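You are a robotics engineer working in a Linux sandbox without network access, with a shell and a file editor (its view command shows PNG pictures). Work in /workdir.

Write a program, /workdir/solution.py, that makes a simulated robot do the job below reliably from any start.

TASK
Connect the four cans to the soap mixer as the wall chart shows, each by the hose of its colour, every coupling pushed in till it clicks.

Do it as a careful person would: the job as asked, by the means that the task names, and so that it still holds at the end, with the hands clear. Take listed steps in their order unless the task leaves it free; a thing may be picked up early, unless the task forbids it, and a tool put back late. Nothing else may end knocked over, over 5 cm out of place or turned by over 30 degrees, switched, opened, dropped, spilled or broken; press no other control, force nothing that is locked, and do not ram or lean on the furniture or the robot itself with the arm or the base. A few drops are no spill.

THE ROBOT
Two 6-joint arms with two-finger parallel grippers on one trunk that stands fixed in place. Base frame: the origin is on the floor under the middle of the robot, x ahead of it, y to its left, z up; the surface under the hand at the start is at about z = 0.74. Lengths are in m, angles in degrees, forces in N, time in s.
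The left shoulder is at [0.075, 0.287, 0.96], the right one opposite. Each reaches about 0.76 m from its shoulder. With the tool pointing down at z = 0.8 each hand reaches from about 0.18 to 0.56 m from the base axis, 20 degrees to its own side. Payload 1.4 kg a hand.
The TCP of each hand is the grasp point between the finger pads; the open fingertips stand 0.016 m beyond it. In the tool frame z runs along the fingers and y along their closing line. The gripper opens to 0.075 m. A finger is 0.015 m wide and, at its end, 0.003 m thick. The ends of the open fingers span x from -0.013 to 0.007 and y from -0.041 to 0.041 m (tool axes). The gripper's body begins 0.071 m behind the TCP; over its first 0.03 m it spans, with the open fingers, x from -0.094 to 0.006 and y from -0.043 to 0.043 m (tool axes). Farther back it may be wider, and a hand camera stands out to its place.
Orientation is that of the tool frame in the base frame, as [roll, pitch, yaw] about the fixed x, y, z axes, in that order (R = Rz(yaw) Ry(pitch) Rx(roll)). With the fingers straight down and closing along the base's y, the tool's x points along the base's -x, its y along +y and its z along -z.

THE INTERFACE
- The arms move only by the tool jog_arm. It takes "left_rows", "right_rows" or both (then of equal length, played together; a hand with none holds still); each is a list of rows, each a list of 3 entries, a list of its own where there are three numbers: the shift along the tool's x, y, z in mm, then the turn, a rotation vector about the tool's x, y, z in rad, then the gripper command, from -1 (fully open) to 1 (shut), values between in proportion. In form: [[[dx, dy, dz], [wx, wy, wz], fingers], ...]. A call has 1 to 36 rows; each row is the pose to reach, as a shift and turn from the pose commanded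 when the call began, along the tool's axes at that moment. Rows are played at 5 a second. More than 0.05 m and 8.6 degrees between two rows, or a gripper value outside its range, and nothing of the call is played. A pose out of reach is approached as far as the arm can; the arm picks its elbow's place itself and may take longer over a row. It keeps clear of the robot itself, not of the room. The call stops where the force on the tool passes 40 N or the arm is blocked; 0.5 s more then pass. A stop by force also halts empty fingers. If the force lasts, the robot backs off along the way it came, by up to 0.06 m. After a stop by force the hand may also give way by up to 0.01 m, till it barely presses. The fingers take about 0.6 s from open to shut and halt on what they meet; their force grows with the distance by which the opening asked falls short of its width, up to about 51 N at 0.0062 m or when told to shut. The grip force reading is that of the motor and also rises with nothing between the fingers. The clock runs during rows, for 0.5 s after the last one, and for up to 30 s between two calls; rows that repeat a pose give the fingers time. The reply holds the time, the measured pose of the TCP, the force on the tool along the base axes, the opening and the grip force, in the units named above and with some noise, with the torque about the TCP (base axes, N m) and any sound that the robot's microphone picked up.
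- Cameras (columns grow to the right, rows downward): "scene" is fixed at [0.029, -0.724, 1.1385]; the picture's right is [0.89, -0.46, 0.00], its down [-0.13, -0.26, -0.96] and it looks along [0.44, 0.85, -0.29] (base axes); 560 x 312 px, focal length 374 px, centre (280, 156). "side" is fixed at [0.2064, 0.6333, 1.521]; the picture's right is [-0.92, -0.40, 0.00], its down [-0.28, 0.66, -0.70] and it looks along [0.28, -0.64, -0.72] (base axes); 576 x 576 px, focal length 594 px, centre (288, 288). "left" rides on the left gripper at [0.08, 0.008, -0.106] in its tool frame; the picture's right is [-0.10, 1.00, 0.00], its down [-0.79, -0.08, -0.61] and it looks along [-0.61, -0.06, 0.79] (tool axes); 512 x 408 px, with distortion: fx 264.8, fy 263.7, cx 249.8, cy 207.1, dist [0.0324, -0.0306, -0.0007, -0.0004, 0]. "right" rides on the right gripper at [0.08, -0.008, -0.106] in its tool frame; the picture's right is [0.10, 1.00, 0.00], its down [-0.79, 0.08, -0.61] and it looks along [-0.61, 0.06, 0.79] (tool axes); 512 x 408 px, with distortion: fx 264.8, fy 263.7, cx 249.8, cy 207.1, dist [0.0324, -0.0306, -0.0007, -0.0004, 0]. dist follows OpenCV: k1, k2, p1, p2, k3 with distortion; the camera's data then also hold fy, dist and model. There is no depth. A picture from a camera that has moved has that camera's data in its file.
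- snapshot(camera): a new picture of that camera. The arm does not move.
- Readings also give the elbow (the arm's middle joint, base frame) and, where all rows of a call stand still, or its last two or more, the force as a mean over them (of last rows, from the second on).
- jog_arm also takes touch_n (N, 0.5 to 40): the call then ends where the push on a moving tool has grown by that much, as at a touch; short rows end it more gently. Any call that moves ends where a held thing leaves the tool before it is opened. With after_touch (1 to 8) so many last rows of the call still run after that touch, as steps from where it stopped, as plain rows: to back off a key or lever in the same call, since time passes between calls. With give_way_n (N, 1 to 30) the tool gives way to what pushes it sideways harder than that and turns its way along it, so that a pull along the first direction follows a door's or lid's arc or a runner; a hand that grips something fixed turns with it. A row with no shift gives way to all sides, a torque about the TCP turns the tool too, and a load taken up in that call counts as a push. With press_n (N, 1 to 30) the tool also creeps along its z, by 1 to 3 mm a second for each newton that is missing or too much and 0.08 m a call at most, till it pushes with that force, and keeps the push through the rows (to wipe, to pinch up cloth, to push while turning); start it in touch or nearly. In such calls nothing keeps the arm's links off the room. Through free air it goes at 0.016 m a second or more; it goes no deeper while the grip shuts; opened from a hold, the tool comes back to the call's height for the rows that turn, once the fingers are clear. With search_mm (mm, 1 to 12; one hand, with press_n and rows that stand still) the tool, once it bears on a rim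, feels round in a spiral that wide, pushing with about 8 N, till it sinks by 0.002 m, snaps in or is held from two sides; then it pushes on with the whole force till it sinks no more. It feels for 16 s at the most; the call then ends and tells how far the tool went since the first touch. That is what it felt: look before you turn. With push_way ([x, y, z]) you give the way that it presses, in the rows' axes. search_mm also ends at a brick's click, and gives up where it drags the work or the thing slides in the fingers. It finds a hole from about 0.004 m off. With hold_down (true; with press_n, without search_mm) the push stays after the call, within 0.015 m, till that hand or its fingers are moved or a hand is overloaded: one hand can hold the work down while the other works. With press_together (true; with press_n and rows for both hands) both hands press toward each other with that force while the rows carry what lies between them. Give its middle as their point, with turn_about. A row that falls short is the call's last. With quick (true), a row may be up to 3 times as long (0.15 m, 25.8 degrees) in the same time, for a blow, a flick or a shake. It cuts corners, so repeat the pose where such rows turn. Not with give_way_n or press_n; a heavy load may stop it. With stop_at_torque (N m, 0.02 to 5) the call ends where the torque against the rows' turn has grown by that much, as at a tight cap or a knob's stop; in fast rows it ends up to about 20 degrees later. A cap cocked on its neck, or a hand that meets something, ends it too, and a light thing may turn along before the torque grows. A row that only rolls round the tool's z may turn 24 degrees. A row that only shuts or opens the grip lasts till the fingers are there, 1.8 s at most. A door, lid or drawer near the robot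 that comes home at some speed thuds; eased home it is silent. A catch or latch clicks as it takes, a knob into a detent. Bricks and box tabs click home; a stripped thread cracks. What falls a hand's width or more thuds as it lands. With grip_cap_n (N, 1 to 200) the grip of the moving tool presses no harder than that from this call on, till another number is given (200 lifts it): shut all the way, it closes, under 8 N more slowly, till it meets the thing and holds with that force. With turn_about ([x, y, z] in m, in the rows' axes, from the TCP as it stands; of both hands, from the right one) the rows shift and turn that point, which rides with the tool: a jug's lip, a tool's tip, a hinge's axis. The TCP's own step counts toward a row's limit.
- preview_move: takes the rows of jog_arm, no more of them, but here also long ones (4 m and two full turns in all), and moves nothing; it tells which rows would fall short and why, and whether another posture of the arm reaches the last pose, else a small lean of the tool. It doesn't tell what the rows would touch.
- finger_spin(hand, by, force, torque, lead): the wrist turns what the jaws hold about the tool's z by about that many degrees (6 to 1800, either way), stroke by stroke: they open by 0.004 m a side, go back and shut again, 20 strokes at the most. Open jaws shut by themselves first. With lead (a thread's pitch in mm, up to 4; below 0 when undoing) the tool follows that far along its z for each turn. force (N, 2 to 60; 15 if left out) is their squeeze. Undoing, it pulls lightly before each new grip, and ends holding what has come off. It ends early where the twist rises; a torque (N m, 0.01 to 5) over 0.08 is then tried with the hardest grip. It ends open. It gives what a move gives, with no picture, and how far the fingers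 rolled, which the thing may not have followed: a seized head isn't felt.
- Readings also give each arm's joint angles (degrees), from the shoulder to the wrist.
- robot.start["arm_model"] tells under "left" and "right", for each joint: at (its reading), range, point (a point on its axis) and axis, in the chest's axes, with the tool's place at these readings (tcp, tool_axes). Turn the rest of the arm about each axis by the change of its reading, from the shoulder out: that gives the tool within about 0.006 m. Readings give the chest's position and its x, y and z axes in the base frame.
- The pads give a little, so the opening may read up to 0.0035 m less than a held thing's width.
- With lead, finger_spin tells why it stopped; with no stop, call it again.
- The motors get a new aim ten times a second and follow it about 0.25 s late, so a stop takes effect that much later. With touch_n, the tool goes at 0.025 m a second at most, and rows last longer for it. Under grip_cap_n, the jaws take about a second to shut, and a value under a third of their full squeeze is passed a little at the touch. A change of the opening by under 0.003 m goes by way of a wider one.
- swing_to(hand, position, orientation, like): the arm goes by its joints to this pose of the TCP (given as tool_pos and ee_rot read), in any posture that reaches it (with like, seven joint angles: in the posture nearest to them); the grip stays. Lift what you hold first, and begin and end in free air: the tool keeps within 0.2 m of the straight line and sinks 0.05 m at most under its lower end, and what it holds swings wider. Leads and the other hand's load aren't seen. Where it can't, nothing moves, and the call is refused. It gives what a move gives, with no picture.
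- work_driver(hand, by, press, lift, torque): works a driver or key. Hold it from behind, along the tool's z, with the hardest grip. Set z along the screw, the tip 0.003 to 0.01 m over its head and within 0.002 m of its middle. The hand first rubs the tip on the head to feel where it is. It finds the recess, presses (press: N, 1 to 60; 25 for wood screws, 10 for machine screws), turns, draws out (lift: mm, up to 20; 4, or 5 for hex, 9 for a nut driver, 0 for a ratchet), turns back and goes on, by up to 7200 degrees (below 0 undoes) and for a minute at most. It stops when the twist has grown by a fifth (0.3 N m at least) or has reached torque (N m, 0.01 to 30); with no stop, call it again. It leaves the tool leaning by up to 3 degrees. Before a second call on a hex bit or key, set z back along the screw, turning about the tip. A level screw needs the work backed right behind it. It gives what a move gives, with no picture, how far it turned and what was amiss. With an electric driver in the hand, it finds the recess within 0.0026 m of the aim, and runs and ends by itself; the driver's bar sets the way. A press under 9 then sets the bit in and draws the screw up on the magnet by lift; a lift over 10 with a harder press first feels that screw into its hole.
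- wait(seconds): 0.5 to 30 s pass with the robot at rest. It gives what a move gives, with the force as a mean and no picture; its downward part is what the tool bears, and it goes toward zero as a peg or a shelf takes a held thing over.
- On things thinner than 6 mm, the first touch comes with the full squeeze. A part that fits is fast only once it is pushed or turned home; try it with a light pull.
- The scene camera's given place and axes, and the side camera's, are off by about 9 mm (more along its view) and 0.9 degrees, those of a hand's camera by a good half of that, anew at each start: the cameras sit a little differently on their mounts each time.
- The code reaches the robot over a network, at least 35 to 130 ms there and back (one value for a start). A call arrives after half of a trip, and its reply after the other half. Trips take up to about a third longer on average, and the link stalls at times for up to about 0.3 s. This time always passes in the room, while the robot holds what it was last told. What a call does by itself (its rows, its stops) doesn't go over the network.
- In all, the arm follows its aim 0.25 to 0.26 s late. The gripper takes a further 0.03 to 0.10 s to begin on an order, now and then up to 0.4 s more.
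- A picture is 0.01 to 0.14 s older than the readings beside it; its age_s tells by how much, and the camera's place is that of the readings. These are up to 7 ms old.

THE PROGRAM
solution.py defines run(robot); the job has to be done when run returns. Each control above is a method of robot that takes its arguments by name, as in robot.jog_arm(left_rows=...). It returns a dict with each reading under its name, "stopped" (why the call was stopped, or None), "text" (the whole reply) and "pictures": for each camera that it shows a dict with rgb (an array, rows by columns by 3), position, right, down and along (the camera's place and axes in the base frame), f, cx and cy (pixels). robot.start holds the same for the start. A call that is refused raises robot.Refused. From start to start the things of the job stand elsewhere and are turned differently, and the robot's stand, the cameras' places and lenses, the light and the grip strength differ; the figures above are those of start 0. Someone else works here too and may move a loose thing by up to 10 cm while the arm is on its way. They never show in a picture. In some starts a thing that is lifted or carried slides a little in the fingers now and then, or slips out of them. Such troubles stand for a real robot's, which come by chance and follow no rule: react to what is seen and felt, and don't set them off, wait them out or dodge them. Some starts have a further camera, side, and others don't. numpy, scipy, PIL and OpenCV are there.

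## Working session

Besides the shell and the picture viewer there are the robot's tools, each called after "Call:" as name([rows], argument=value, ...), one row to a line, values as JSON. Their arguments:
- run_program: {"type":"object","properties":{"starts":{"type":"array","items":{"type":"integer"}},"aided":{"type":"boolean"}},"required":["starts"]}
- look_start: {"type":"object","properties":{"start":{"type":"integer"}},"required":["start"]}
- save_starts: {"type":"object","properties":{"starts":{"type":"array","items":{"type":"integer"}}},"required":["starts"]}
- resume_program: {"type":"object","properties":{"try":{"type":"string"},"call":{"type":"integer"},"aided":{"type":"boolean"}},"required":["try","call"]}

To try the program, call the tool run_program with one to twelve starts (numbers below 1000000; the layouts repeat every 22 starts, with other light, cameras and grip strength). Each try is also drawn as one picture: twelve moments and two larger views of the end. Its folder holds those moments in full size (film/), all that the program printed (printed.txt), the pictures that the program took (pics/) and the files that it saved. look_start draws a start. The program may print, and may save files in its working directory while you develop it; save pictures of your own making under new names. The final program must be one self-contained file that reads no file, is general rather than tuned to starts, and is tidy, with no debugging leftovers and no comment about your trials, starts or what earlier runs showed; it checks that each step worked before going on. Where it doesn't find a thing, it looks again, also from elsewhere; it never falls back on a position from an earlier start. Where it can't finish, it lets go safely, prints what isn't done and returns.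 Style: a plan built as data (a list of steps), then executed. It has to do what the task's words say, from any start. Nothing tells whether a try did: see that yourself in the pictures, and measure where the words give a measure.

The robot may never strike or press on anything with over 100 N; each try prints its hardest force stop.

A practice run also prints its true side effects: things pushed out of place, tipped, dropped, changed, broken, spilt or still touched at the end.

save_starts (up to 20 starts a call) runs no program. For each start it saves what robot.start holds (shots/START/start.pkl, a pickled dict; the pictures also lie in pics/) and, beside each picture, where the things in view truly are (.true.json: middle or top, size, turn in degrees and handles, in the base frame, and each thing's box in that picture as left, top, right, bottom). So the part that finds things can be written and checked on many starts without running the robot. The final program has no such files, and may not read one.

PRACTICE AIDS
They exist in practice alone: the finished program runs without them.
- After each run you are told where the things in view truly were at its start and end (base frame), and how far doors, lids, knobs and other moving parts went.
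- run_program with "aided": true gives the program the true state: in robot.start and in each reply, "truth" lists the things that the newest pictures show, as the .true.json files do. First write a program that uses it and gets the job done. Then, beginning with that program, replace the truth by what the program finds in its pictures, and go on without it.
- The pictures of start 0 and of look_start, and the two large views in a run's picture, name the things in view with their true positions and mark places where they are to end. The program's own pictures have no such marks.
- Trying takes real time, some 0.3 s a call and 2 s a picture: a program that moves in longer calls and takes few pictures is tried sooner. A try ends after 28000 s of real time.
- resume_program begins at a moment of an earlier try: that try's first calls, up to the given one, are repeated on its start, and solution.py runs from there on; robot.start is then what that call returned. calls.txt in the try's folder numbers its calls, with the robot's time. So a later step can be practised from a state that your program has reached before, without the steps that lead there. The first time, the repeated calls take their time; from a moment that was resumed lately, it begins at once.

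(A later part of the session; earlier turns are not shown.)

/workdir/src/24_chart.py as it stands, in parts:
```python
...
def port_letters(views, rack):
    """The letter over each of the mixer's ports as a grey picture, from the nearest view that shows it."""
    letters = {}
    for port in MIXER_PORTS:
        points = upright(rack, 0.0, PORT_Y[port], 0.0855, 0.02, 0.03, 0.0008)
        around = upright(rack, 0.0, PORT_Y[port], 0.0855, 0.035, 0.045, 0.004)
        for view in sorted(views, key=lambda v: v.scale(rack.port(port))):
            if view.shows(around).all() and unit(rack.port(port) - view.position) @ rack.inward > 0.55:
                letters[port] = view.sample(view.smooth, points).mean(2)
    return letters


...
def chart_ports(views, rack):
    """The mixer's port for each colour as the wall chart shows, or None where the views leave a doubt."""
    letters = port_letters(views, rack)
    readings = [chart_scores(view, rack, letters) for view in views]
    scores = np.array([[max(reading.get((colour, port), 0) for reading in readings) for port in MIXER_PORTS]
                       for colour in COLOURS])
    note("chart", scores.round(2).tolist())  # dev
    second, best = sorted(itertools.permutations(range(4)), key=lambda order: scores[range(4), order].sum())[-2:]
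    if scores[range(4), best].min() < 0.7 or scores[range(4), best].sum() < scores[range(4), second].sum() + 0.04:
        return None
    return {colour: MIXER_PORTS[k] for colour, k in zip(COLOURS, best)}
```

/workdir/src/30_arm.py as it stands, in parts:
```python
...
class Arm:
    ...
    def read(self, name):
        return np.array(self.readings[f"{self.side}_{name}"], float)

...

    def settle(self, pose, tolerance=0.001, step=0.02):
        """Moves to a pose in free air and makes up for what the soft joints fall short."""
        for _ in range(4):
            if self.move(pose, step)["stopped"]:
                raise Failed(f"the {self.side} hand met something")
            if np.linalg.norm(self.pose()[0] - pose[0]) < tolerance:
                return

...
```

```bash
        for turn, lean, roll, farther in sorted(changes, key=lambda change: np.abs(change) @ [0.5, 1.5, 1.5, 2]):
            axes = tool_axes(heading + turn, tilt + lean, roll)
            position = target - axes @ (distance * (1 + farther) * sight + arm.mount[0])
            joints = self.reach(arm, (position, axes), FULL_OPENING, gap) if position[2] > BENCH_Z + 0.09 else None
            if joints is not None:
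                return joints
        return None

    def look_at(self, arms, target, distance, heading, tilt, gap=0.025):
        """A view of target by the first of these arms that can take one, or None."""
        for arm in arms:
            joints = self.viewpoint(arm, target, distance, heading, tilt, gap)
            if joints is not None:
                arm.opening = FULL_OPENING
                self.go(arm, joints)
                return arm.look()
        return None

E
cat > src/50_job.py <<'E'

# ---------------------------------------------------------------- the job

PLUG_TILT, PLUG_PITCH = 45 * DEG, 2 * DEG
GRASP_OPENING = 0.03
HOVER = 0.06
ATTEMPTS = 10
# Views of the rack for the left arm (mirrored for the right): target (x, y, z), distance, heading, tilt.
SURVEY = (((WALL_X, 0.0, 0.24), 0.5, -15, 55), ((0.0, 0.15, PORT_Z), 0.44, -10, 32), ((0.0, 0.25, PORT_Z), 0.38, 0, 12),
          ((0.0, 0.19, PORT_Z), 0.3, -25, 48), ((0.0, 0.2, PORT_Z), 0.3, 25, 48), ((0.0, 0.03, PORT_Z), 0.26, 0, 52))
# Where to aim beside and above a port, try by try.
AIMS = ((0.0, 0.001), (0.0, 0.005), (0.0, -0.003), (0.004, 0.002), (-0.004, 0.002))


@dataclass
class Grasp:
    arm: Arm
    held: Coupling
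    roll: float

    def pose(self, coupling, height=0.0):
        up = coupling.frame() @ [0, -np.sin(self.roll), np.cos(self.roll)]
        return pose_for(self.held, coupling.moved(height * up), self.roll)


class Job:
    """The steps of the job and what they have found out."""

    def __init__(self, robot):
        readings = dict(robot.start)
        self.robot = robot
        self.arms = [Arm(robot, readings, side) for side in ("left", "right")]
        self.first_views = [View(picture) for picture in robot.start["pictures"].values()]
        place, self.can_colours = guess_rack(self.first_views)
        self.room = Room(self.arms, Rack(place))
        self.rack_views, self.chart, self.order = [], None, list(COLOURS)
        self.bench_views = []

    @property
    def rack(self):
        return self.room.rack

    def nearest_arms(self, point):
        """Both arms, the one that is better placed for that point first."""
        return sorted(self.arms, key=lambda arm: np.linalg.norm(point - arm.kinematics.point[0])
                      + 0.12 * (arm in self.room.parked))

    # ---- finding the rack

    def find_rack(self):
        """Measures the rack's place and the arms' errors from views of the ports."""
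        for arm in self.arms:
            self.room.park(arm)
        rough, self.can_colours = guess_rack(self.first_views + [arm.look() for arm in self.arms])
        self.room.rack, sightings = Rack(rough), []
        note("rough", rough, self.can_colours)  # dev
        for arm in self.nearest_arms(self.rack.origin):
            views, mounted = [], False
            for (x, y, z), distance, heading, tilt in SURVEY:
                view = self.room.look_at([arm], self.rack.point(x, y * arm.sign, z), distance,
                                         self.rack.heading + heading * arm.sign * DEG, tilt * DEG, gap=0.045)
                if view:
                    views.append(view)
                    mounted = mounted or len(views) > 1 and arm.calibrate_mount(views)
                    sightings += self.sight_ports(arm, view, np.array(rough), sightings)
            note("mounted", mounted, arm.offsets / DEG, self.rack.origin, self.rack.heading / DEG)  # dev
            self.rack_views += views
        if len({port for _, _, ports in sightings for port in ports}) < len(PORT_Y) - 1:
            raise Failed("the ports of the cans and the mixer were not found")

    def sight_ports(self, arm, view, rough, sightings):
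        """Finds the ports in a view, first the cans' and then all, and calibrates anew with them."""
        ports = {}
        for indices, reach in ((CAN_PORTS, 0.08), (range(len(PORT_Y)), 0.02)):
            arm.place_camera(view, arm.offsets)
            if ports or reach > 0.02 or any(other is arm for other, _, _ in sightings):
                found = {k: find_port(view, self.rack, k, reach, self.can_colours.get(k)) for k in indices}
                ports.update({k: pixel for k, pixel in found.items() if pixel is not None})
            if ports:
                self.room.rack = calibrate(self.arms, rough, sightings + [(arm, view, ports)])
        note("ports", sorted(ports))  # dev
        return [(arm, view, ports)] if ports else []

    def read_chart(self):
        self.chart = chart_ports(self.rack_views, self.rack)
        for arm, turn in itertools.product(self.arms, (0, 20 * DEG)):
            if not self.chart:
                for target, distance in (((WALL_X, -0.05, 0.25), 0.42), ((0.0, 0.0, 0.085), 0.28)):
                    view = self.room.look_at([arm], self.rack.point(*target), distance,
                                             self.rack.heading - arm.sign * turn, 50 * DEG)
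                    self.rack_views += [view] if view else []
                self.chart = chart_ports(self.rack_views, self.rack)
        if not self.chart:
            raise Failed("the wall chart could not be read")

    # ---- finding couplings

    def view_bench(self, target, distance, heading, tilt, arms=None):
        view = self.room.look_at(arms or self.nearest_arms(target), target, distance, heading, tilt)
        self.bench_views += [view] if view else []
        return view

    def loose_couplings(self, view, colour):
        """The couplings of that colour in a view that are not plugged in."""
        seats = [self.rack.seat(port).centre for port, plugged in self.room.plugged.items() if plugged == colour]

        def possible(point):
            x, y, _ = self.rack.local(point)
            return -0.4 < x < 0.0 and abs(y) < 0.55 and all(
                np.linalg.norm(view.pixel(point) - view.pixel(seat)) > 0.015 * view.scale(seat) for seat in seats)

        return find_couplings(view, colour, possible) if view else []

    def order_hoses(self):
        """Puts the hoses nearest the rack first, since plugged ones would bar the way to them."""
        views = [self.view_bench(self.rack.point(-0.15, y, 0), 0.38, self.rack.heading, 0.0) for y in (-0.22, 0.22)]
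        depths = {colour: [-self.rack.local(found.centre)[0] for view in views for found in self.loose_couplings(view, colour)]
                  for colour in COLOURS}
        note("depths", {c: np.round(d, 2) for c, d in depths.items()})  # dev
        self.order = sorted(COLOURS, key=lambda colour: np.mean(depths[colour] or [0.2]))

    def sightings_of(self, colour, side):
        """Looks over the bench from ever more places, and yields what looks like the hose's end on that side."""
        plugged = [port for port, other in self.room.plugged.items() if other == colour]
        expected = PORT_Y[plugged[0]] + 0.35 * side if plugged else 0.25 * side
        places = sorted((-0.3, -0.1, 0.1, 0.3), key=lambda y: abs(y - expected))
        looks = [(-0.15, np.clip(expected, -0.25, 0.25), 0.38, 0, 0)]
        looks += [(x, y, 0.28, turn, tilt) for turn, tilt in ((0, 0), (45, 25)) for y in places for x in (-0.09, -0.23)]
        for x, y, distance, turn, tilt in looks:
            heading = self.rack.heading - np.sign(y) * turn * DEG
            view = self.view_bench(self.rack.point(x, y, 0), distance, heading, tilt * DEG)
            found = self.loose_couplings(view, colour)[:2]
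            if not plugged:
                outward = side * self.rack.axes[:, 1]
                found = [c for c in found if len(found) > 1 or c.axis @ outward > -0.3]
                found = sorted(found, key=lambda c: -c.along(0.1) @ outward)[:1]
            yield from found

    def locate(self, colour, port, side, hint):
        """The loose coupling for that port, measured from close by."""
        for guess in itertools.chain([hint] if hint else [], self.sightings_of(colour, side)):
            grasp = self.choose_grasp(guess, colour, port)
            arms = sorted(self.nearest_arms(guess.centre), key=lambda arm: not grasp or arm is not grasp.arm)
            heading = heading_of(-grasp.pose(guess)[1][:, 0]) if grasp else self.rack.heading
            view = self.view_bench(guess.centre, 0.21, heading, 5 * DEG, arms)
            for found in sorted(self.loose_couplings(view, colour), key=lambda c: np.linalg.norm(c.centre - guess.centre)):
                coupling, quality = fit_coupling(view, colour, found, (0.006, 0.006, 0.006, 0.2, 0.15), 0.004)
                check("located", coupling, colour, "q %.2f" % quality)  # dev
                if quality > 0.4 and np.linalg.norm(coupling.centre - guess.centre) < 0.15:
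                    lying = abs(coupling.axis[2]) < 0.09
                    return Coupling(coupling.centre, level(heading_of(coupling.axis))) if lying else coupling
        raise Failed(f"no loose {colour} coupling was found")

    def clutter(self, colour, coupling, along, across):
        """The share of a patch round a coupling that other hoses cover, by the newest view of it."""
        x, y = np.meshgrid(np.arange(*along, 0.003), np.arange(-across, across, 0.003))
        points = coupling.centre + np.dstack([x, y]) @ coupling.frame()[:, :2].T
        for view in self.bench_views[:-5:-1]:
            if view.shows(points).all():
                return view.sample(view.other_hoses(colour), points).mean()
        return 0.1

    # ---- choosing how to take it

    def plug_goals(self, port):
        """A coupling at the place where the hand takes aim, and home in the port."""
        seat = self.rack.seat(port)
        seat.axis = unit(seat.axis + PLUG_PITCH * UP)
        return seat.moved(self.rack.axes @ [-0.09, 0.0, 0.035]), seat

    def plug_roll(self, arm, held, port):
        """The least roll of the hand at which it can plug in what it holds, or None."""
        standoff, seat = self.plug_goals(port)
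        for roll in sorted(np.arange(-90, 91, 15) * DEG, key=abs):
            if all(self.room.reach(arm, pose_for(held, goal, roll), 2 * RADIUS, gap) is not None
                   for goal, gap in ((seat, 0.0), (standoff, 0.02))):
                return roll
        return None

    def can_take(self, grasp, coupling, margin=5 * DEG):
        return all(self.room.reach(grasp.arm, grasp.pose(coupling, height), GRASP_OPENING, 0.004, margin) is not None
                   for height in (0.0, HOVER))

    def plug_grasps(self, port):
        """The grasps with which a coupling can go straight into that port."""
        grasps = [Grasp(arm, hold_of(PLUG_TILT, roll), roll)
                  for roll in (0.0, 8 * DEG, -8 * DEG) for arm in self.nearest_arms(self.rack.port(port))]
        return [grasp for grasp in grasps if self.plug_roll(grasp.arm, grasp.held, port) is not None]

    def choose_grasp(self, coupling, colour, port, direct=True):
        """A grasp to plug it in with, else one to lay it elsewhere with, else None."""
        direct = direct and abs(coupling.axis[2]) < 0.1 and self.clutter(colour, coupling, (-0.03, 0.01), 0.018) < 0.1
        ways = itertools.product(np.arange(-15, 61, 15) * DEG, np.arange(-32, 33, 8) * DEG, (1, -1))
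        ways = sorted(ways, key=lambda way: abs(way[0]) + 3 * abs(way[1]) - 0.1 * way[2])
        others = (Grasp(arm, hold_of(*way, ahead=0.008), way[1]) for way in ways for arm in self.nearest_arms(coupling.centre))
        grasps = itertools.chain(self.plug_grasps(port) if direct else [], others)
        return next((grasp for grasp in grasps if self.can_take(grasp, coupling)), None)

    def choose_spot(self, arm, colour, port, coupling):
        """Where and how to lay a held coupling so that it can be taken for that port, or at least is nearer to it."""
        grasps, heading, spots = self.plug_grasps(port), heading_of(coupling.axis), []
        for x, y, turn in itertools.product(np.arange(-0.24, -0.09, 0.02), np.arange(-0.34, 0.35, 0.02), range(-90, 91, 30)):
            spot = Coupling(self.rack.point(x, y, RADIUS), level(self.rack.heading + turn * DEG))
            way = spot.centre - coupling.centre
            if np.linalg.norm(way) < 0.2:
                cost = 4 * np.linalg.norm(way) - 2 * way @ coupling.axis + 0.4 * abs(wrap(heading_of(spot.axis) - heading))
                cost += 2 * np.linalg.norm(spot.centre - self.plug_goals(port)[0].centre) + 0.2 * abs(turn) * DEG
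                spots.append((cost + 8 * self.clutter(colour, spot, (-0.06, 0.035), 0.028), spot))
        fallback = None
        for _, spot in sorted(spots, key=lambda entry: entry[0]):
            if self.can_take(Grasp(arm, arm.held, 0.0), spot):
                sprung = Coupling(spot.centre, unit(spot.axis + 0.4 * coupling.axis * [1, 1, 0]))
                if any(grasp.roll == 0 and self.can_take(grasp, spot, 10 * DEG) and self.can_take(grasp, sprung, 10 * DEG)
                       for grasp in grasps):
                    return spot
                fallback = fallback or spot
        if not fallback:
            raise Failed(f"there is no place to lay the {colour} coupling")
        return fallback

    # ---- handling it

    def pick(self, grasp, coupling, colour):
        arm = grasp.arm
        arm.opening = GRASP_OPENING
        self.room.go(arm, arm.kinematics.inverse(grasp.pose(coupling, HOVER)))
        for height, reach in ((0.045, 0.006), (0.02, 0.004)):
            arm.settle(grasp.pose(coupling, height), 0.003)
            seen, quality = fit_coupling(arm.look(), colour, coupling, (0.0015, 0.003, 0.002, 0.04, 0.005), reach)
            check("hover", seen, colour, "q %.2f" % quality)  # dev
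            if quality > 0.4:
                coupling = seen
        arm.settle(grasp.pose(coupling, 0.018), 0.0015)
        arm.settle(grasp.pose(coupling), 0.001, step=0.005, tries=2)
        width = arm.grip(0.0)
        held = coupling.seen_from(arm.pose())
        arm.held = Coupling(held.centre * [1, 0, 1], unit(held.axis * [1, 0, 1]))
        note("gripped", width, "off plan", (held.centre - grasp.held.centre) @ grasp.held.frame(-UP) * 1000)  # dev
        if width < 0.012:
            raise Failed(f"the fingers missed the {colour} coupling")
        arm.settle(grasp.pose(coupling, HOVER), 0.02, step=0.012)
        self.check_hold(arm, colour)

    def check_hold(self, arm, colour):
        """Measures how the coupling sits in the fingers."""
        view, pose = arm.look(), arm.pose()
        seen, quality = fit_coupling(view, colour, arm.held.carried_to(pose), (0.002, 0.0005, 0.002, 0.01, 0.02), 0.004,
                                     -pose[1][:, 2])
        check("kept", arm.held.carried_to(pose), colour)  # dev
        check("in hand", seen, colour, "q %.2f" % quality, "change", (seen.seen_from(pose).centre - arm.held.centre) @ arm.held.frame(-UP) * 1000)  # dev
        if arm.read("gripper_width") < 0.012:
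            raise Failed(f"the {colour} coupling slipped out of the fingers")
        if quality > 0.45:
            held = seen.seen_from(pose)
            arm.held = Coupling(held.centre, unit(held.axis * [1, 0, 1]))
        return view

    def lay(self, arm, spot):
        grasp = Grasp(arm, arm.held, 0.0)
        self.room.travel(arm, arm.kinematics.inverse(grasp.pose(spot, HOVER)))
        arm.settle(grasp.pose(spot, 0.015), 0.004)
        arm.move(grasp.pose(spot, -0.001), step=0.005)
        self.release(arm, HOVER * UP)

    def release(self, arm, way):
        arm.grip(GRASP_OPENING)
        arm.held = None
        arm.shift(way, step=0.012)

    def find_mouth(self, arm, colour, port, roll):
        """Looks at the held coupling and the port; returns how far the port lies from where it was expected."""
        standoff = self.plug_goals(port)[0]
        for aside in (0.025, -0.025, 0.0):
            pose = pose_for(arm.held, standoff.moved(aside * arm.sign * self.rack.axes[:, 1]), roll)
            joints = self.room.reach(arm, pose, 2 * RADIUS, 0.01, 2 * DEG)
            if joints is not None:
                self.room.travel(arm, joints)
                view = self.check_hold(arm, colour)
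                pixel = find_port(view, self.rack, port, 0.015, self.can_colours.get(port))
                if pixel is not None:
                    return view.on_plane(pixel, self.rack.origin, self.rack.inward) - self.rack.port(port)
        return np.zeros(3)

    def plug(self, arm, colour, port, roll):
        """Pushes the held coupling into a port till it clicks, and lets go."""
        inward, seat = self.rack.inward, self.plug_goals(port)[1]
        for aside, above in AIMS:
            offset = self.find_mouth(arm, colour, port, roll)
            note("mouth", offset @ self.rack.axes * 1000)  # dev
            mouth = self.rack.port(port) + offset + self.rack.axes @ [0, aside, above]
            touching = pose_for(arm.held, seat.moved(mouth - seat.along(NIPPLE_END)), roll)
            arm.settle(shifted(touching, -0.02 * inward), 0.004)
            arm.settle(shifted(touching, -0.007 * inward), 0.0012, step=0.005)
            peek(arm, colour, port, "before")  # dev
            reply = arm.follow([arm.joints()], hold=3, press_n=18, search_mm=5, push_way=(inward @ arm.pose()[1]).tolist())
            peek(arm, colour, port, "after")  # dev
            if "snap" in str(reply.get("heard")):
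                self.room.plugged[port] = colour
                self.release(arm, 0.035 * rot(roll * inward) @ UP - 0.02 * inward)
                return
            arm.shift(-0.03 * inward, step=0.005)
        raise Failed(f"the {colour} coupling did not click")

    def put_down(self):
        """Lowers what a hand still holds to the bench and lets go of it."""
        for arm in self.arms:
            if arm.held:
                if arm.read("gripper_width") > 0.002:
                    x, _, z = self.rack.local(arm.pose()[0])
                    if z > 0.03:
                        arm.shift(min(-0.1 - x, 0) * self.rack.inward)
                        arm.shift((0.022 - z) * UP, touch_n=8)
                self.release(arm, 0.05 * UP)

    def connect(self, colour, port, side):
        """Plugs the hose's end on that side (1 left, -1 right) into a port."""
        hint, trouble = None, "it could not be taken in a way that fits the port"
        for _ in range(ATTEMPTS):
            try:
                coupling = hint = self.locate(colour, port, side, hint)
                grasp = self.choose_grasp(coupling, colour, port)
                if not grasp:
                    raise Failed(f"the {colour} coupling is out of reach")
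                note("GRASP", colour, port, grasp.arm.side, "tilt %.0f way %d roll %.0f" % (np.arcsin(grasp.held.axis[2] * -np.sign(grasp.held.axis[0])) / DEG, -np.sign(grasp.held.axis[0]), grasp.roll / DEG), self.rack.local(coupling.centre), "%.0f" % (wrap(heading_of(coupling.axis) - self.rack.heading) / DEG))  # dev
                self.pick(grasp, coupling, colour)
                roll = self.plug_roll(grasp.arm, grasp.arm.held, port)
                if roll is not None and grasp.arm.read("gripper_width") < 0.018:
                    return self.plug(grasp.arm, colour, port, roll)
                hint = self.choose_spot(grasp.arm, colour, port, coupling)
                note("LAY", self.rack.local(hint.centre), "%.0f" % (wrap(heading_of(hint.axis) - self.rack.heading) / DEG))  # dev
                self.lay(grasp.arm, hint)
            except Failed as failure:
                note("TROUBLE", failure)  # dev
                trouble = failure
                self.put_down()
        raise Failed(trouble)

    def clear_hands(self):
        self.put_down()
        for arm in self.arms:
            self.room.park(arm)

E
cat > src/60_run.py <<'E'

# ---------------------------------------------------------------- the plan

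def hose_steps(job):
    steps = []
    for colour in job.order:
        can = next(port for port, can_colour in job.can_colours.items() if can_colour == colour)
        side = np.sign(PORT_Y[can])
        steps += [(f"plug the {colour} hose into its can", Job.connect, (colour, can, side)),
                  (f"plug the {colour} hose into the mixer", Job.connect, (colour, job.chart[colour], -side))]
    return steps


def execute(job, plan):
    """Carries out the steps (what, action, arguments); tells whether all of them worked."""
    done = True
    for what, action, arguments in plan:
        note("STEP", what)  # dev
        try:
            action(job, *arguments)
        except (Failed, job.robot.Refused) as failure:
            print(f"Not done: {what} ({failure}).")
            done = False
    return done


def run(robot):
    job = Job(robot)
    preparation = [("find the cans and the mixer", Job.find_rack, ()),
                   ("read the wall chart", Job.read_chart, ()),
                   ("look at the hoses", Job.order_hoses, ())]
    if all(execute(job, [step]) for step in preparation):
        execute(job, hose_steps(job))
    execute(job, [("take the hands away", Job.clear_hands, ())])
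E
cat > dev/lib.py <<'E'


import pickle, time, traceback, copy
_LOG=[]; _R=[None]
def note(*a): _LOG.append(' '.join(str(x) for x in a))
np.set_printoptions(precision=3,suppress=True,linewidth=200)
OFF={'soap base can':.315,'water can':.185,'soap mixer':0,'colour can':-.185,'scent can':-.315}
def things(o):
    t=o.get('truth') or []; return t['things'] if isinstance(t,dict) else t
def true_rack(T):
    for t in T:
        if t['name'] in OFF:
            h=np.radians(t['yaw']+90); n=level(h); l=np.cross(UP,n)
            c=np.array(t['centre'])-OFF[t['name']]*l-0.0425*n; return Rack([c[0],c[1],.74,h])
def true_near(colour,p):
    C=[(Coupling(np.array(t['centre']),level(np.radians(t['yaw']+90))),90-t['tilt']) for t in things(_R[0].now) if t['name']==colour+' coupling']
    return min(C,key=lambda c:np.linalg.norm(c[0].centre-p)) if C else (None,0)
def check(what,c,colour,*more):
    t,p=true_near(colour,c.centre)
    _R[0].extra.append((what,len(_R[0].log)-1,colour,c.centre,c.axis,_R[0].cam,' '.join(map(str,more))))
    note('    ',what,*(['err',np.round((c.centre-t.centre)@t.frame()*1000,1),'dh %.1f'%(wrap(heading_of(c.axis)-heading_of(t.axis))/DEG)] if t else []),'pitch %.1f/%d'%(np.arcsin(c.axis[2])/DEG,p),*more)
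def peek(arm,colour,port,what):
    if not things(_R[0].start): return
    arm.look(); rack=true_rack(things(_R[0].now)) or true_rack(things(_R[0].start)); c=arm.held.carried_to(arm.pose()); check(what,c,colour)
    if rack is None: return
    t,p=true_near(colour,rack.port(port))
    if t: t.axis=unit(t.axis+UP*np.tan(p*DEG)); note('     PEEK',what,'tip',np.round((t.along(NIPPLE_END)-rack.port(port))@rack.axes*1000,1),'hd %.0f pitch %d'%(wrap(heading_of(t.axis)-rack.heading)/DEG,p))
class Rec:
    def __init__(s, robot):
        s.r=robot; s.log=[('start',{},robot.start)]; s.start=robot.start; s.Refused=robot.Refused; s.now=dict(robot.start); s.extra=[]; s.cam=None; _R[0]=s
    def __getattr__(s,n):
        f=getattr(s.r,n)
        def g(**kw):
            if len(s.log)>LIMIT: raise RuntimeError('call limit')
            out=f(**kw); s.log.append((n,kw,out)); s.now.update(out)
            h='left' if 'left_rows' in kw else 'right'
            if n=='jog_arm':
                rows=kw[h+'_rows']
                note('  #%d'%(len(s.log)-1),h[0],len(rows),np.round(rows[-1][0],1),{k:v for k,v in kw.items() if 'rows' not in k and k!='push_way'} or '','t',out.get('t'),out[h+'_tool_pos'],'F',out[h+'_wrist_force'],'w',out[h+'_gripper_width'],('STOP '+out['stopped'].split(';')[0]) if out.get('stopped') else '',{k:v for k,v in out.items() if k not in s.start and k not in('stopped','text','taken','truth') and 'allow' not in k and 'stopped' not in k and 'mean' not in k} or '')
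            else: note('  #%d'%(len(s.log)-1),n,*[v for k,v in kw.items() if 'rows' not in k])
            return out
        return g
    def dump(s):
        pickle.dump(s.log,open('log.pkl','wb')); pickle.dump(s.extra,open('extra.pkl','wb')); open('notes.txt','w').write('\n'.join(_LOG)+'\n')
_look=Arm.look
def _look2(self):
    v=_look(self)
    if _R[0]: _R[0].cam=(v.position,v.axes); _R[0].extra.append(('cam',len(_R[0].log)-1,v.position,v.axes,np.packbits(v.hidden)))
    return v
Arm.look=_look2
LIMIT=900
_run=run
def run(robot):
    r=Rec(robot)
    try: _run(r)
    except Exception: note(traceback.format_exc()); print(traceback.format_exc()[-500:])
    finally:
        r.dump(); print('calls',len(r.log),'snaps',sum('snap' in str(o.get('heard')) for _,_,o in r.log),'troubles',sum(l.startswith('TROUBLE') for l in _LOG),'lays',sum(l.startswith('LAY') for l in _LOG),'cpu %.0f'%time.process_time())
E
cat > build.py <<'E'
import glob,sys,re
text='\n'.join(open(f).read().strip('\n')+'\n\n' for f in sorted(glob.glob('/workdir/src/[0-8]*.py'))).rstrip('\n')+'\n'
if 'final' in sys.argv: text=''.join(l for l in text.splitlines(True) if not l.rstrip().endswith('# dev'))
else: text+=open('/workdir/dev/lib.py').read()
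compile(text,'solution.py','exec'); open('/workdir/solution.py','w').write(text); print(len(text.splitlines()),'lines')
E
sed -i 's/^class Replay:/def note(*a): pass\ndef check(*a): pass\nclass Replay:/' dev/off.py
cat > dev/t_plan.py <<'E'
from t_find import *
for s in [int(a) for a in sys.argv[1:]] or [s for s in range(22) if s!=18]:
    st=load(s); T=truth(s); rack=true_rack(T); cs=true_couplings(T); t=time.time()
    job=Job.__new__(Job); R=Start(st); job.arms=[Arm(R,dict(st),h) for h in('left','right')]; job.room=Room(job.arms,rack); job.bench_views=[]
    out=[''.join('+' if job.room.viewpoint(a,rack.point(x,y*a.sign,z),d,rack.heading+h*a.sign*DEG,tl*DEG,.045) is not None else '-' for (x,y,z),d,h,tl in SURVEY) for a in job.arms]
    out+=[' '.join('.' if r is None else '%d'%round(r/DEG) for r in [job.plug_roll(a,hold_of(PLUG_TILT),p) for p in range(8)]) for a in job.arms]
    for col,ports in dict(yellow=(0,3),blue=(1,5),red=(2,6),green=(4,7)).items():
        for c,p in zip(sorted(cs[col],key=lambda c:-rack.local(c.centre)[1]),ports):
            g=job.choose_grasp(c,col,p) ; job.clutter=lambda *a:0; g=job.choose_grasp(c,col,p)
            out.append(col[0]+':'+('NONE' if not g else '%s%d%s/%d'%(g.arm.side[0],round(np.arcsin(g.held.axis[2]*-np.sign(g.held.axis[0]))/DEG),'f' if g.held.axis[0]>0 else '',round(g.roll/DEG))))
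    print(s,' | '.join(out),'%.1f'%(time.time()-t))
E
cat > dev/t_chart.py <<'E'
from t_fit import *
import off
off.note=print
for s in (0,1,3,4,5,11):
    r,rack,cols,S=calib4(s,False); t=time.time(); P=pics(r.L)
    V=[r.view(i)[1] for h in('left','right') for i in [i for i in P if r.L[i][1]['camera']==h][:5]]
    print(chart_ports(V,rack),time.time()-t)
E
python3 build.py && cd dev && python3 t_plan.py; python3 t_chart.py
```

```text
1276 lines
0 ++++++ | ++++++ | 0 0 0 0 0 0 -15 . | . 15 0 0 0 0 0 0 | y:l0/0 | y:l45/0 | b:l-15/0 | b:l45/8 | r:r45/0 | r:l45/0 | g:l45/0 | g:r0/0 0.3
1 ++++++ | ++++++ | 0 0 0 0 0 0 0 0 | . . 15 0 0 0 0 0 | y:l45/0 | y:l45/0 | b:l0/-16 | b:l45/0 | r:l45/0 | r:l45/0 | g:l45/0 | g:l45/8 0.3
2 ++++++ | ++++++ | 0 0 0 0 0 0 0 . | . . 0 0 0 0 0 0 | y:l45/0 | y:l45/0 | b:l-15/0 | b:l45/0 | r:l45/0 | r:l45/0 | g:r45/0 | g:r45/0 0.3
3 ++++++ | ++++++ | 0 0 0 0 0 0 -15 . | . 15 0 0 0 0 0 0 | y:l0/0 | y:l45/0 | b:r30/-8 | b:r-15/0 | r:l45/0 | r:l45/0 | g:r45/0 | g:r0/0 0.3
4 ++++++ | ++++++ | 0 0 0 0 0 0 0 . | . . 15 0 0 0 0 0 | y:l45/0 | y:l45/0 | b:l0/-8 | b:l45/8 | r:l45/0 | r:l45/0 | g:l45/-8 | g:r0f/0 0.3
5 ++++++ | ++++++ | 0 0 0 0 0 0 0 . | . . 0 0 0 0 0 0 | y:l0/0 | y:l45/0 | b:l0/-8 | b:l45/0 | r:r45/0 | r:l45/0 | g:l45/0 | g:r0f/0 0.3
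6 ++++++ | ++++++ | 0 0 0 0 0 0 -15 . | . 15 0 0 0 0 0 0 | y:l0/0 | y:l45/0 | b:l0f/-16 | b:l45/8 | r:r45/0 | r:l45/0 | g:r45/0 | g:r45/0 0.3
7 ++++++ | ++++++ | 0 0 0 0 0 0 0 . | . . 0 0 0 0 0 0 | y:l45/0 | y:l45/0 | b:l0f/-16 | b:r0/0 | r:r45/0 | r:l45/0 | g:l45/0 | g:r0f/0 0.3
8 ++++++ | ++++++ | . . . . . . . . | . 0 0 0 0 0 -15 . | y:r30/0 | y:r-15f/0 | b:r45/-8 | b:r0f/8 | r:r45/0 | r:r-15f/0 | g:r45/0 | g:r0/0 0.3
9 ++++++ | ++++++ | 0 0 0 0 0 0 -15 . | . 15 0 0 0 0 0 0 | y:l0/-16 | y:r-15/0 | b:l0/0 | b:l45/0 | r:r45/0 | r:l45/0 | g:r45/0 | g:r45/0 0.3
10 ++++++ | ++++++ | 0 0 0 0 0 0 -15 . | . 15 0 0 0 0 0 0 | y:l45/0 | y:l45/0 | b:l0/-16 | b:r15/8 | r:r45/0 | r:l45/0 | g:r45/0 | g:r45/0 0.3
11 ++++++ | ++++++ | 0 0 0 0 0 0 . . | . 0 0 0 0 0 0 0 | y:l45/0 | y:l45/0 | b:r45/0 | b:r0/0 | r:r45/0 | r:r0/0 | g:l30f/-8 | g:r0/0 0.3
12 ++++++ | ++++++ | 0 0 0 0 0 0 0 0 | . . 15 0 0 0 0 0 | y:l45/0 | y:l45/0 | b:l45/-8 | b:l45/8 | r:l45/0 | r:l45/0 | g:l45/0 | g:l45/0 0.2
13 ++++++ | ++++++ | 0 0 0 0 0 0 -15 . | . 15 0 0 0 0 0 0 | y:l0/0 | y:l45/0 | b:l-15/0 | b:l45/0 | r:l45/0 | r:l45/0 | g:r45/-8 | g:r0/0 0.3
14 ++++++ | ++++++ | 0 0 0 0 0 0 -15 . | . 15 0 0 0 0 0 0 | y:l0/0 | y:l45/8 | b:r45/0 | b:l45/8 | r:r45/0 | r:r45/0 | g:r45/0 | g:r0/0 0.3
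15 ++++++ | ++++++ | 0 0 0 0 0 0 . . | . 0 0 0 0 0 0 0 | y:l0f/0 | y:r45/0 | b:l0/-32 | b:l45/8 | r:r45/0 | r:r0/0 | g:r45/0 | g:r-15/0 0.5
16 ++++++ | ++++++ | 0 0 0 0 0 0 0 . | . . 15 0 0 0 0 0 | y:l45/0 | y:l45/0 | b:l0/-16 | b:l45/0 | r:l45/0 | r:l45/0 | g:l45/0 | g:r0f/0 0.3
17 ++++++ | ++++++ | 0 0 0 0 0 0 0 . | . . 0 0 0 0 0 0 | y:l0/0 | y:l45/0 | b:l0/-16 | b:l45/0 | r:r45/0 | r:l45/0 | g:l45/0 | g:NONE 0.4
19 ++++++ | ++++++ | 0 0 0 0 0 0 0 . | . . 0 0 0 0 0 0 | y:l30/-32 | y:r0/0 | b:l45/-8 | b:l45/0 | r:r45/0 | r:l45/0 | g:l45/0 | g:r0/0 0.4
20 ++++++ | ++++++ | 0 0 0 0 0 0 0 . | . . 0 0 0 0 0 0 | y:l45/0 | y:l45/0 | b:l0/0 | b:r0/0 | r:r45/0 | r:l45/0 | g:l-15/0 | g:r0/8 0.3
21 ++++++ | ++++++ | 0 0 0 0 0 0 0 . | . . 0 0 0 0 0 0 | y:l0/0 | y:l45/0 | b:r45/0 | b:r0/24 | r:r45/0 | r:l45/0 | g:l45/0 | g:r0/0 0.4
chart [[0.8199999928474426, 0.949999988079071, 0.8700000047683716, 0.9200000166893005], [0.8199999928474426, 0.9200000166893005, 0.8799999952316284, 0.9599999785423279], [0.949999988079071, 0.8399999737739563, 0.7699999809265137, 0.8199999928474426], [0.7599999904632568, 0.8500000238418579, 0.9700000286102295, 0.8899999856948853]]
{'yellow': 3, 'blue': 5, 'red': 2, 'green': 4} 1.2514686584472656
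chart [[0.8299999833106995, 0.9700000286102295, 0.8600000143051147, 0.9100000262260437], [0.8199999928474426, 0.9300000071525574, 0.8799999952316284, 0.9599999785423279], [0.9700000286102295, 0.8500000238418579, 0.7699999809265137, 0.8299999833106995], [0.75, 0.8600000143051147, 0.9399999976158142, 0.8600000143051147]]
{'yellow': 3, 'blue': 5, 'red': 2, 'green': 4} 0.8895573616027832
chart [[0.8399999737739563, 0.9700000286102295, 0.8600000143051147, 0.9300000071525574], [0.8399999737739563, 0.9200000166893005, 0.8999999761581421, 0.9700000286102295], [0.9700000286102295, 0.8399999737739563, 0.7900000214576721, 0.8399999737739563], [0.7799999713897705, 0.8600000143051147, 0.9700000286102295, 0.8799999952316284]]
{'yellow': 3, 'blue': 5, 'red': 2, 'green': 4} 0.8536834716796875
chart [[0.8399999737739563, 0.949999988079071, 0.8399999737739563, 0.8999999761581421], [0.8299999833106995, 0.9100000262260437, 0.8799999952316284, 0.949999988079071], [0.949999988079071, 0.8399999737739563, 0.7699999809265137, 0.8299999833106995], [0.7599999904632568, 0.8399999737739563, 0.9399999976158142, 0.8600000143051147]]
{'yellow': 3, 'blue': 5, 'red': 2, 'green': 4} 0.8979301452636719
chart [[0.8399999737739563, 0.9599999785423279, 0.8600000143051147, 0.9200000166893005], [0.8199999928474426, 0.9300000071525574, 0.8899999856948853, 0.9599999785423279], [0.9599999785423279, 0.8399999737739563, 0.7799999713897705, 0.8399999737739563], [0.7799999713897705, 0.8600000143051147, 0.9599999785423279, 0.8700000047683716]]
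{'yellow': 3, 'blue': 5, 'red': 2, 'green': 4} 0.8870930671691895
chart [[0.8299999833106995, 0.9399999976158142, 0.8799999952316284, 0.9100000262260437], [0.8199999928474426, 0.9100000262260437, 0.8899999856948853, 0.9399999976158142], [0.9599999785423279, 0.8700000047683716, 0.7900000214576721, 0.8600000143051147], [0.75, 0.8299999833106995, 0.9599999785423279, 0.8500000238418579]]
{'yellow': 3, 'blue': 5, 'red': 2, 'green': 4} 0.8791651725769043
```

```bash
cd /workdir && cat > dev/ed.py <<'E'
import glob
def sub(a,b,f=None):
    F=[x for x in sorted(glob.glob('/workdir/src/*.py')) if a in open(x).read()] if f is None else [f]
    assert len(F)==1,(F,a); s=open(F[0]).read(); assert s.count(a)==1,(s.count(a),a); open(F[0],'w').write(s.replace(a,b))
def swap(start,end,new):
    """replace from start marker up to (not including) end marker"""
    F=[x for x in sorted(glob.glob('/workdir/src/*.py')) if start in open(x).read()]
    assert len(F)==1,(F,start); s=open(F[0]).read(); assert s.count(start)==1,start; i=s.index(start); j=s.index(end,i+len(start)) if end else len(s)
    open(F[0],'w').write(s[:i]+new+s[j:])
E
cd dev && python3 - <<'E'
from ed import *
sub('def settle(self, pose, tolerance=0.001, step=0.02):','def settle(self, pose, tolerance, step=0.02, tries=3):')
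sub('        for _ in range(4):\n            if self.move','        for _ in range(tries):\n            if self.move')
sub('0.0855, 0.02, 0.03, 0.0008','0.0855, 0.016, 0.028, 0.0008')
sub('scores.round(2).tolist()','np.int32(scores * 100).tolist()')
E
python3 t_chart.py; cd ..; python3 build.py
```

```text
chart [[76, 96, 83, 91], [77, 92, 85, 97], [96, 77, 69, 73], [69, 81, 97, 84]]
{'yellow': 3, 'blue': 5, 'red': 2, 'green': 4} 1.1273114681243896
chart [[78, 98, 84, 89], [76, 91, 86, 98], [98, 78, 68, 75], [70, 83, 97, 83]]
{'yellow': 3, 'blue': 5, 'red': 2, 'green': 4} 0.8663411140441895
chart [[79, 96, 84, 91], [81, 92, 88, 97], [96, 79, 71, 76], [73, 83, 97, 84]]
{'yellow': 3, 'blue': 5, 'red': 2, 'green': 4} 0.8930113315582275
chart [[79, 95, 83, 89], [78, 91, 87, 94], [97, 80, 73, 79], [71, 81, 96, 83]]
{'yellow': 3, 'blue': 5, 'red': 2, 'green': 4} 0.927778959274292
chart [[80, 97, 84, 91], [77, 91, 88, 97], [98, 76, 70, 75], [72, 82, 97, 84]]
{'yellow': 3, 'blue': 5, 'red': 2, 'green': 4} 0.9438266754150391
chart [[76, 94, 82, 90], [77, 90, 87, 94], [96, 82, 70, 80], [68, 80, 96, 83]]
{'yellow': 3, 'blue': 5, 'red': 2, 'green': 4} 0.8765873908996582
1276 lines
```

Call:
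run_program(starts=[0,1], aided=true)

```text
start 0: the program ran to its end; ended at 770 s after 459 calls; force stops 2, the hardest at 40 N; side effects: none; picture: runs/007_start0/film.png
truly, at the start (base frame, m): yellow hose middle [0.36, -0.02, 0.744]; yellow coupling middle [0.35, 0.236, 0.749], turned 2.0 degrees; yellow coupling middle [0.369, -0.277, 0.749], turned -178.0 degrees; blue hose middle [0.495, 0.059, 0.744]; blue coupling middle [0.489, 0.315, 0.749], turned 1.0 degrees; blue coupling middle [0.501, -0.198, 0.749], turned -179.0 degrees; red hose middle [0.321, 0.04, 0.744]; red coupling middle [0.31, 0.297, 0.749], turned 2.0 degrees; red coupling middle [0.333, -0.216, 0.749], turned -177.0 degrees; green hose middle [0.407, 0.089, 0.744]; green coupling middle [0.419, 0.346, 0.749], turned -3.0 degrees; green coupling middle [0.395, -0.167, 0.749], turned 177.0 degrees; colour can middle [0.587, -0.19, 0.83], turned -90.0 degrees; water can middle [0.587, 0.18, 0.83], turned -90.0 degrees; soap mixer middle [0.588, -0.005, 0.826], turned -90.0 degrees; scent can middle [0.587, -0.32, 0.83], turned -90.0 degrees
truly, at the end (base frame, m): yellow hose middle [0.378, 0.15, 0.755]; yellow coupling middle [0.532, 0.311, 0.795], turned -90.0 degrees; yellow coupling middle [0.316, -0.092, 0.749], turned 180.0 degrees; blue hose middle [0.414, 0.058, 0.766]; blue coupling middle [0.532, 0.18, 0.795], turned -90.0 degrees; blue coupling middle [0.532, -0.08, 0.795], turned -90.0 degrees; red hose middle [0.413, -0.054, 0.765]; red coupling middle [0.532, 0.069, 0.795], turned -88.0 degrees; red coupling middle [0.532, -0.19, 0.795], turned -90.0 degrees; green hose middle [0.42, -0.185, 0.765]; green coupling middle [0.532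, -0.03, 0.795], turned 91.0 degrees; green coupling middle [0.532, -0.32, 0.795], turned -90.0 degrees; filling spout middle [0.38, 0.577, 0.793], turned -90.0 degrees; valve cap middle [0.305, 0.62, 0.75], turned -90.0 degrees; mould side middle [0.455, -0.515, 0.768], turned 180.0 degrees; yoke middle [0.445, -0.465, 0.755], turned -90.0 degrees
Not done: plug the yellow hose into the mixer (a place is out of the left arm's reach).
calls 460 snaps 7 troubles 2 lays 5 cpu 34

start 1: the program ran to its end; ended at 971 s after 628 calls; force stops 2, the hardest at 41 N; side effects: none; picture: runs/007_start1/film.png
truly, at the start (base frame, m): yellow hose middle [0.299, 0.112, 0.744]; yellow coupling middle [0.297, 0.369, 0.749], turned 1.0 degrees; yellow coupling middle [0.301, -0.144, 0.749], turned -179.0 degrees; blue hose middle [0.415, 0.127, 0.745]; blue coupling middle [0.438, 0.382, 0.749], turned -5.0 degrees; blue coupling middle [0.406, -0.128, 0.749], turned 177.0 degrees; red hose middle [0.224, 0.184, 0.744]; red coupling middle [0.225, 0.44, 0.749], turned 0.0 degrees; red coupling middle [0.224, -0.073, 0.749], turned 180.0 degrees; green hose middle [0.417, 0.22, 0.744]; green coupling middle [0.388, 0.472, 0.749], turned -1.0 degrees; green coupling middle [0.445, -0.033, 0.749], turned -175.0 degrees; yoke middle [0.395, -0.315, 0.755], turned -90.0 degrees; mould side middle [0.405, -0.365, 0.768], turned 180.0 degrees; mould side middle [0.405, -0.415, 0.768], turned 0.0 degrees; scent can middle [0.537, -0.17, 0.83], turned -90.0 degrees
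truly, at the end (base frame, m): yellow hose middle [0.368, 0.322, 0.766]; yellow coupling middle [0.482, 0.46, 0.795], turned -89.0 degrees; yellow coupling middle [0.482, 0.17, 0.794], turned -91.0 degrees; blue hose middle [0.341, 0.196, 0.756]; blue coupling middle [0.482, 0.332, 0.795], turned 90.0 degrees; blue coupling middle [0.399, -0.012, 0.752], turned 51.0 degrees; red hose middle [0.362, 0.1, 0.769]; red coupling middle [0.482, 0.22, 0.795], turned -91.0 degrees; red coupling middle [0.482, -0.037, 0.795], turned -92.0 degrees; green hose middle [0.37, -0.017, 0.764]; green coupling middle [0.482, 0.12, 0.795], turned -90.0 degrees; green coupling middle [0.482, -0.17, 0.795], turned -91.0 degrees; mould side middle [0.405, -0.415, 0.768], turned 0.0 degrees; yoke middle [0.26, -0.62, 0.755], turned 0.0 degrees; mould side middle [0.405, -0.365, 0.768], turned 180.0 degrees; yoke middle [0.395, -0.315, 0.755], turned -90.0 degrees
Not done: plug the blue hose into the mixer (the blue coupling did not click).
calls 629 snaps 7 troubles 1 lays 13 cpu 47
```

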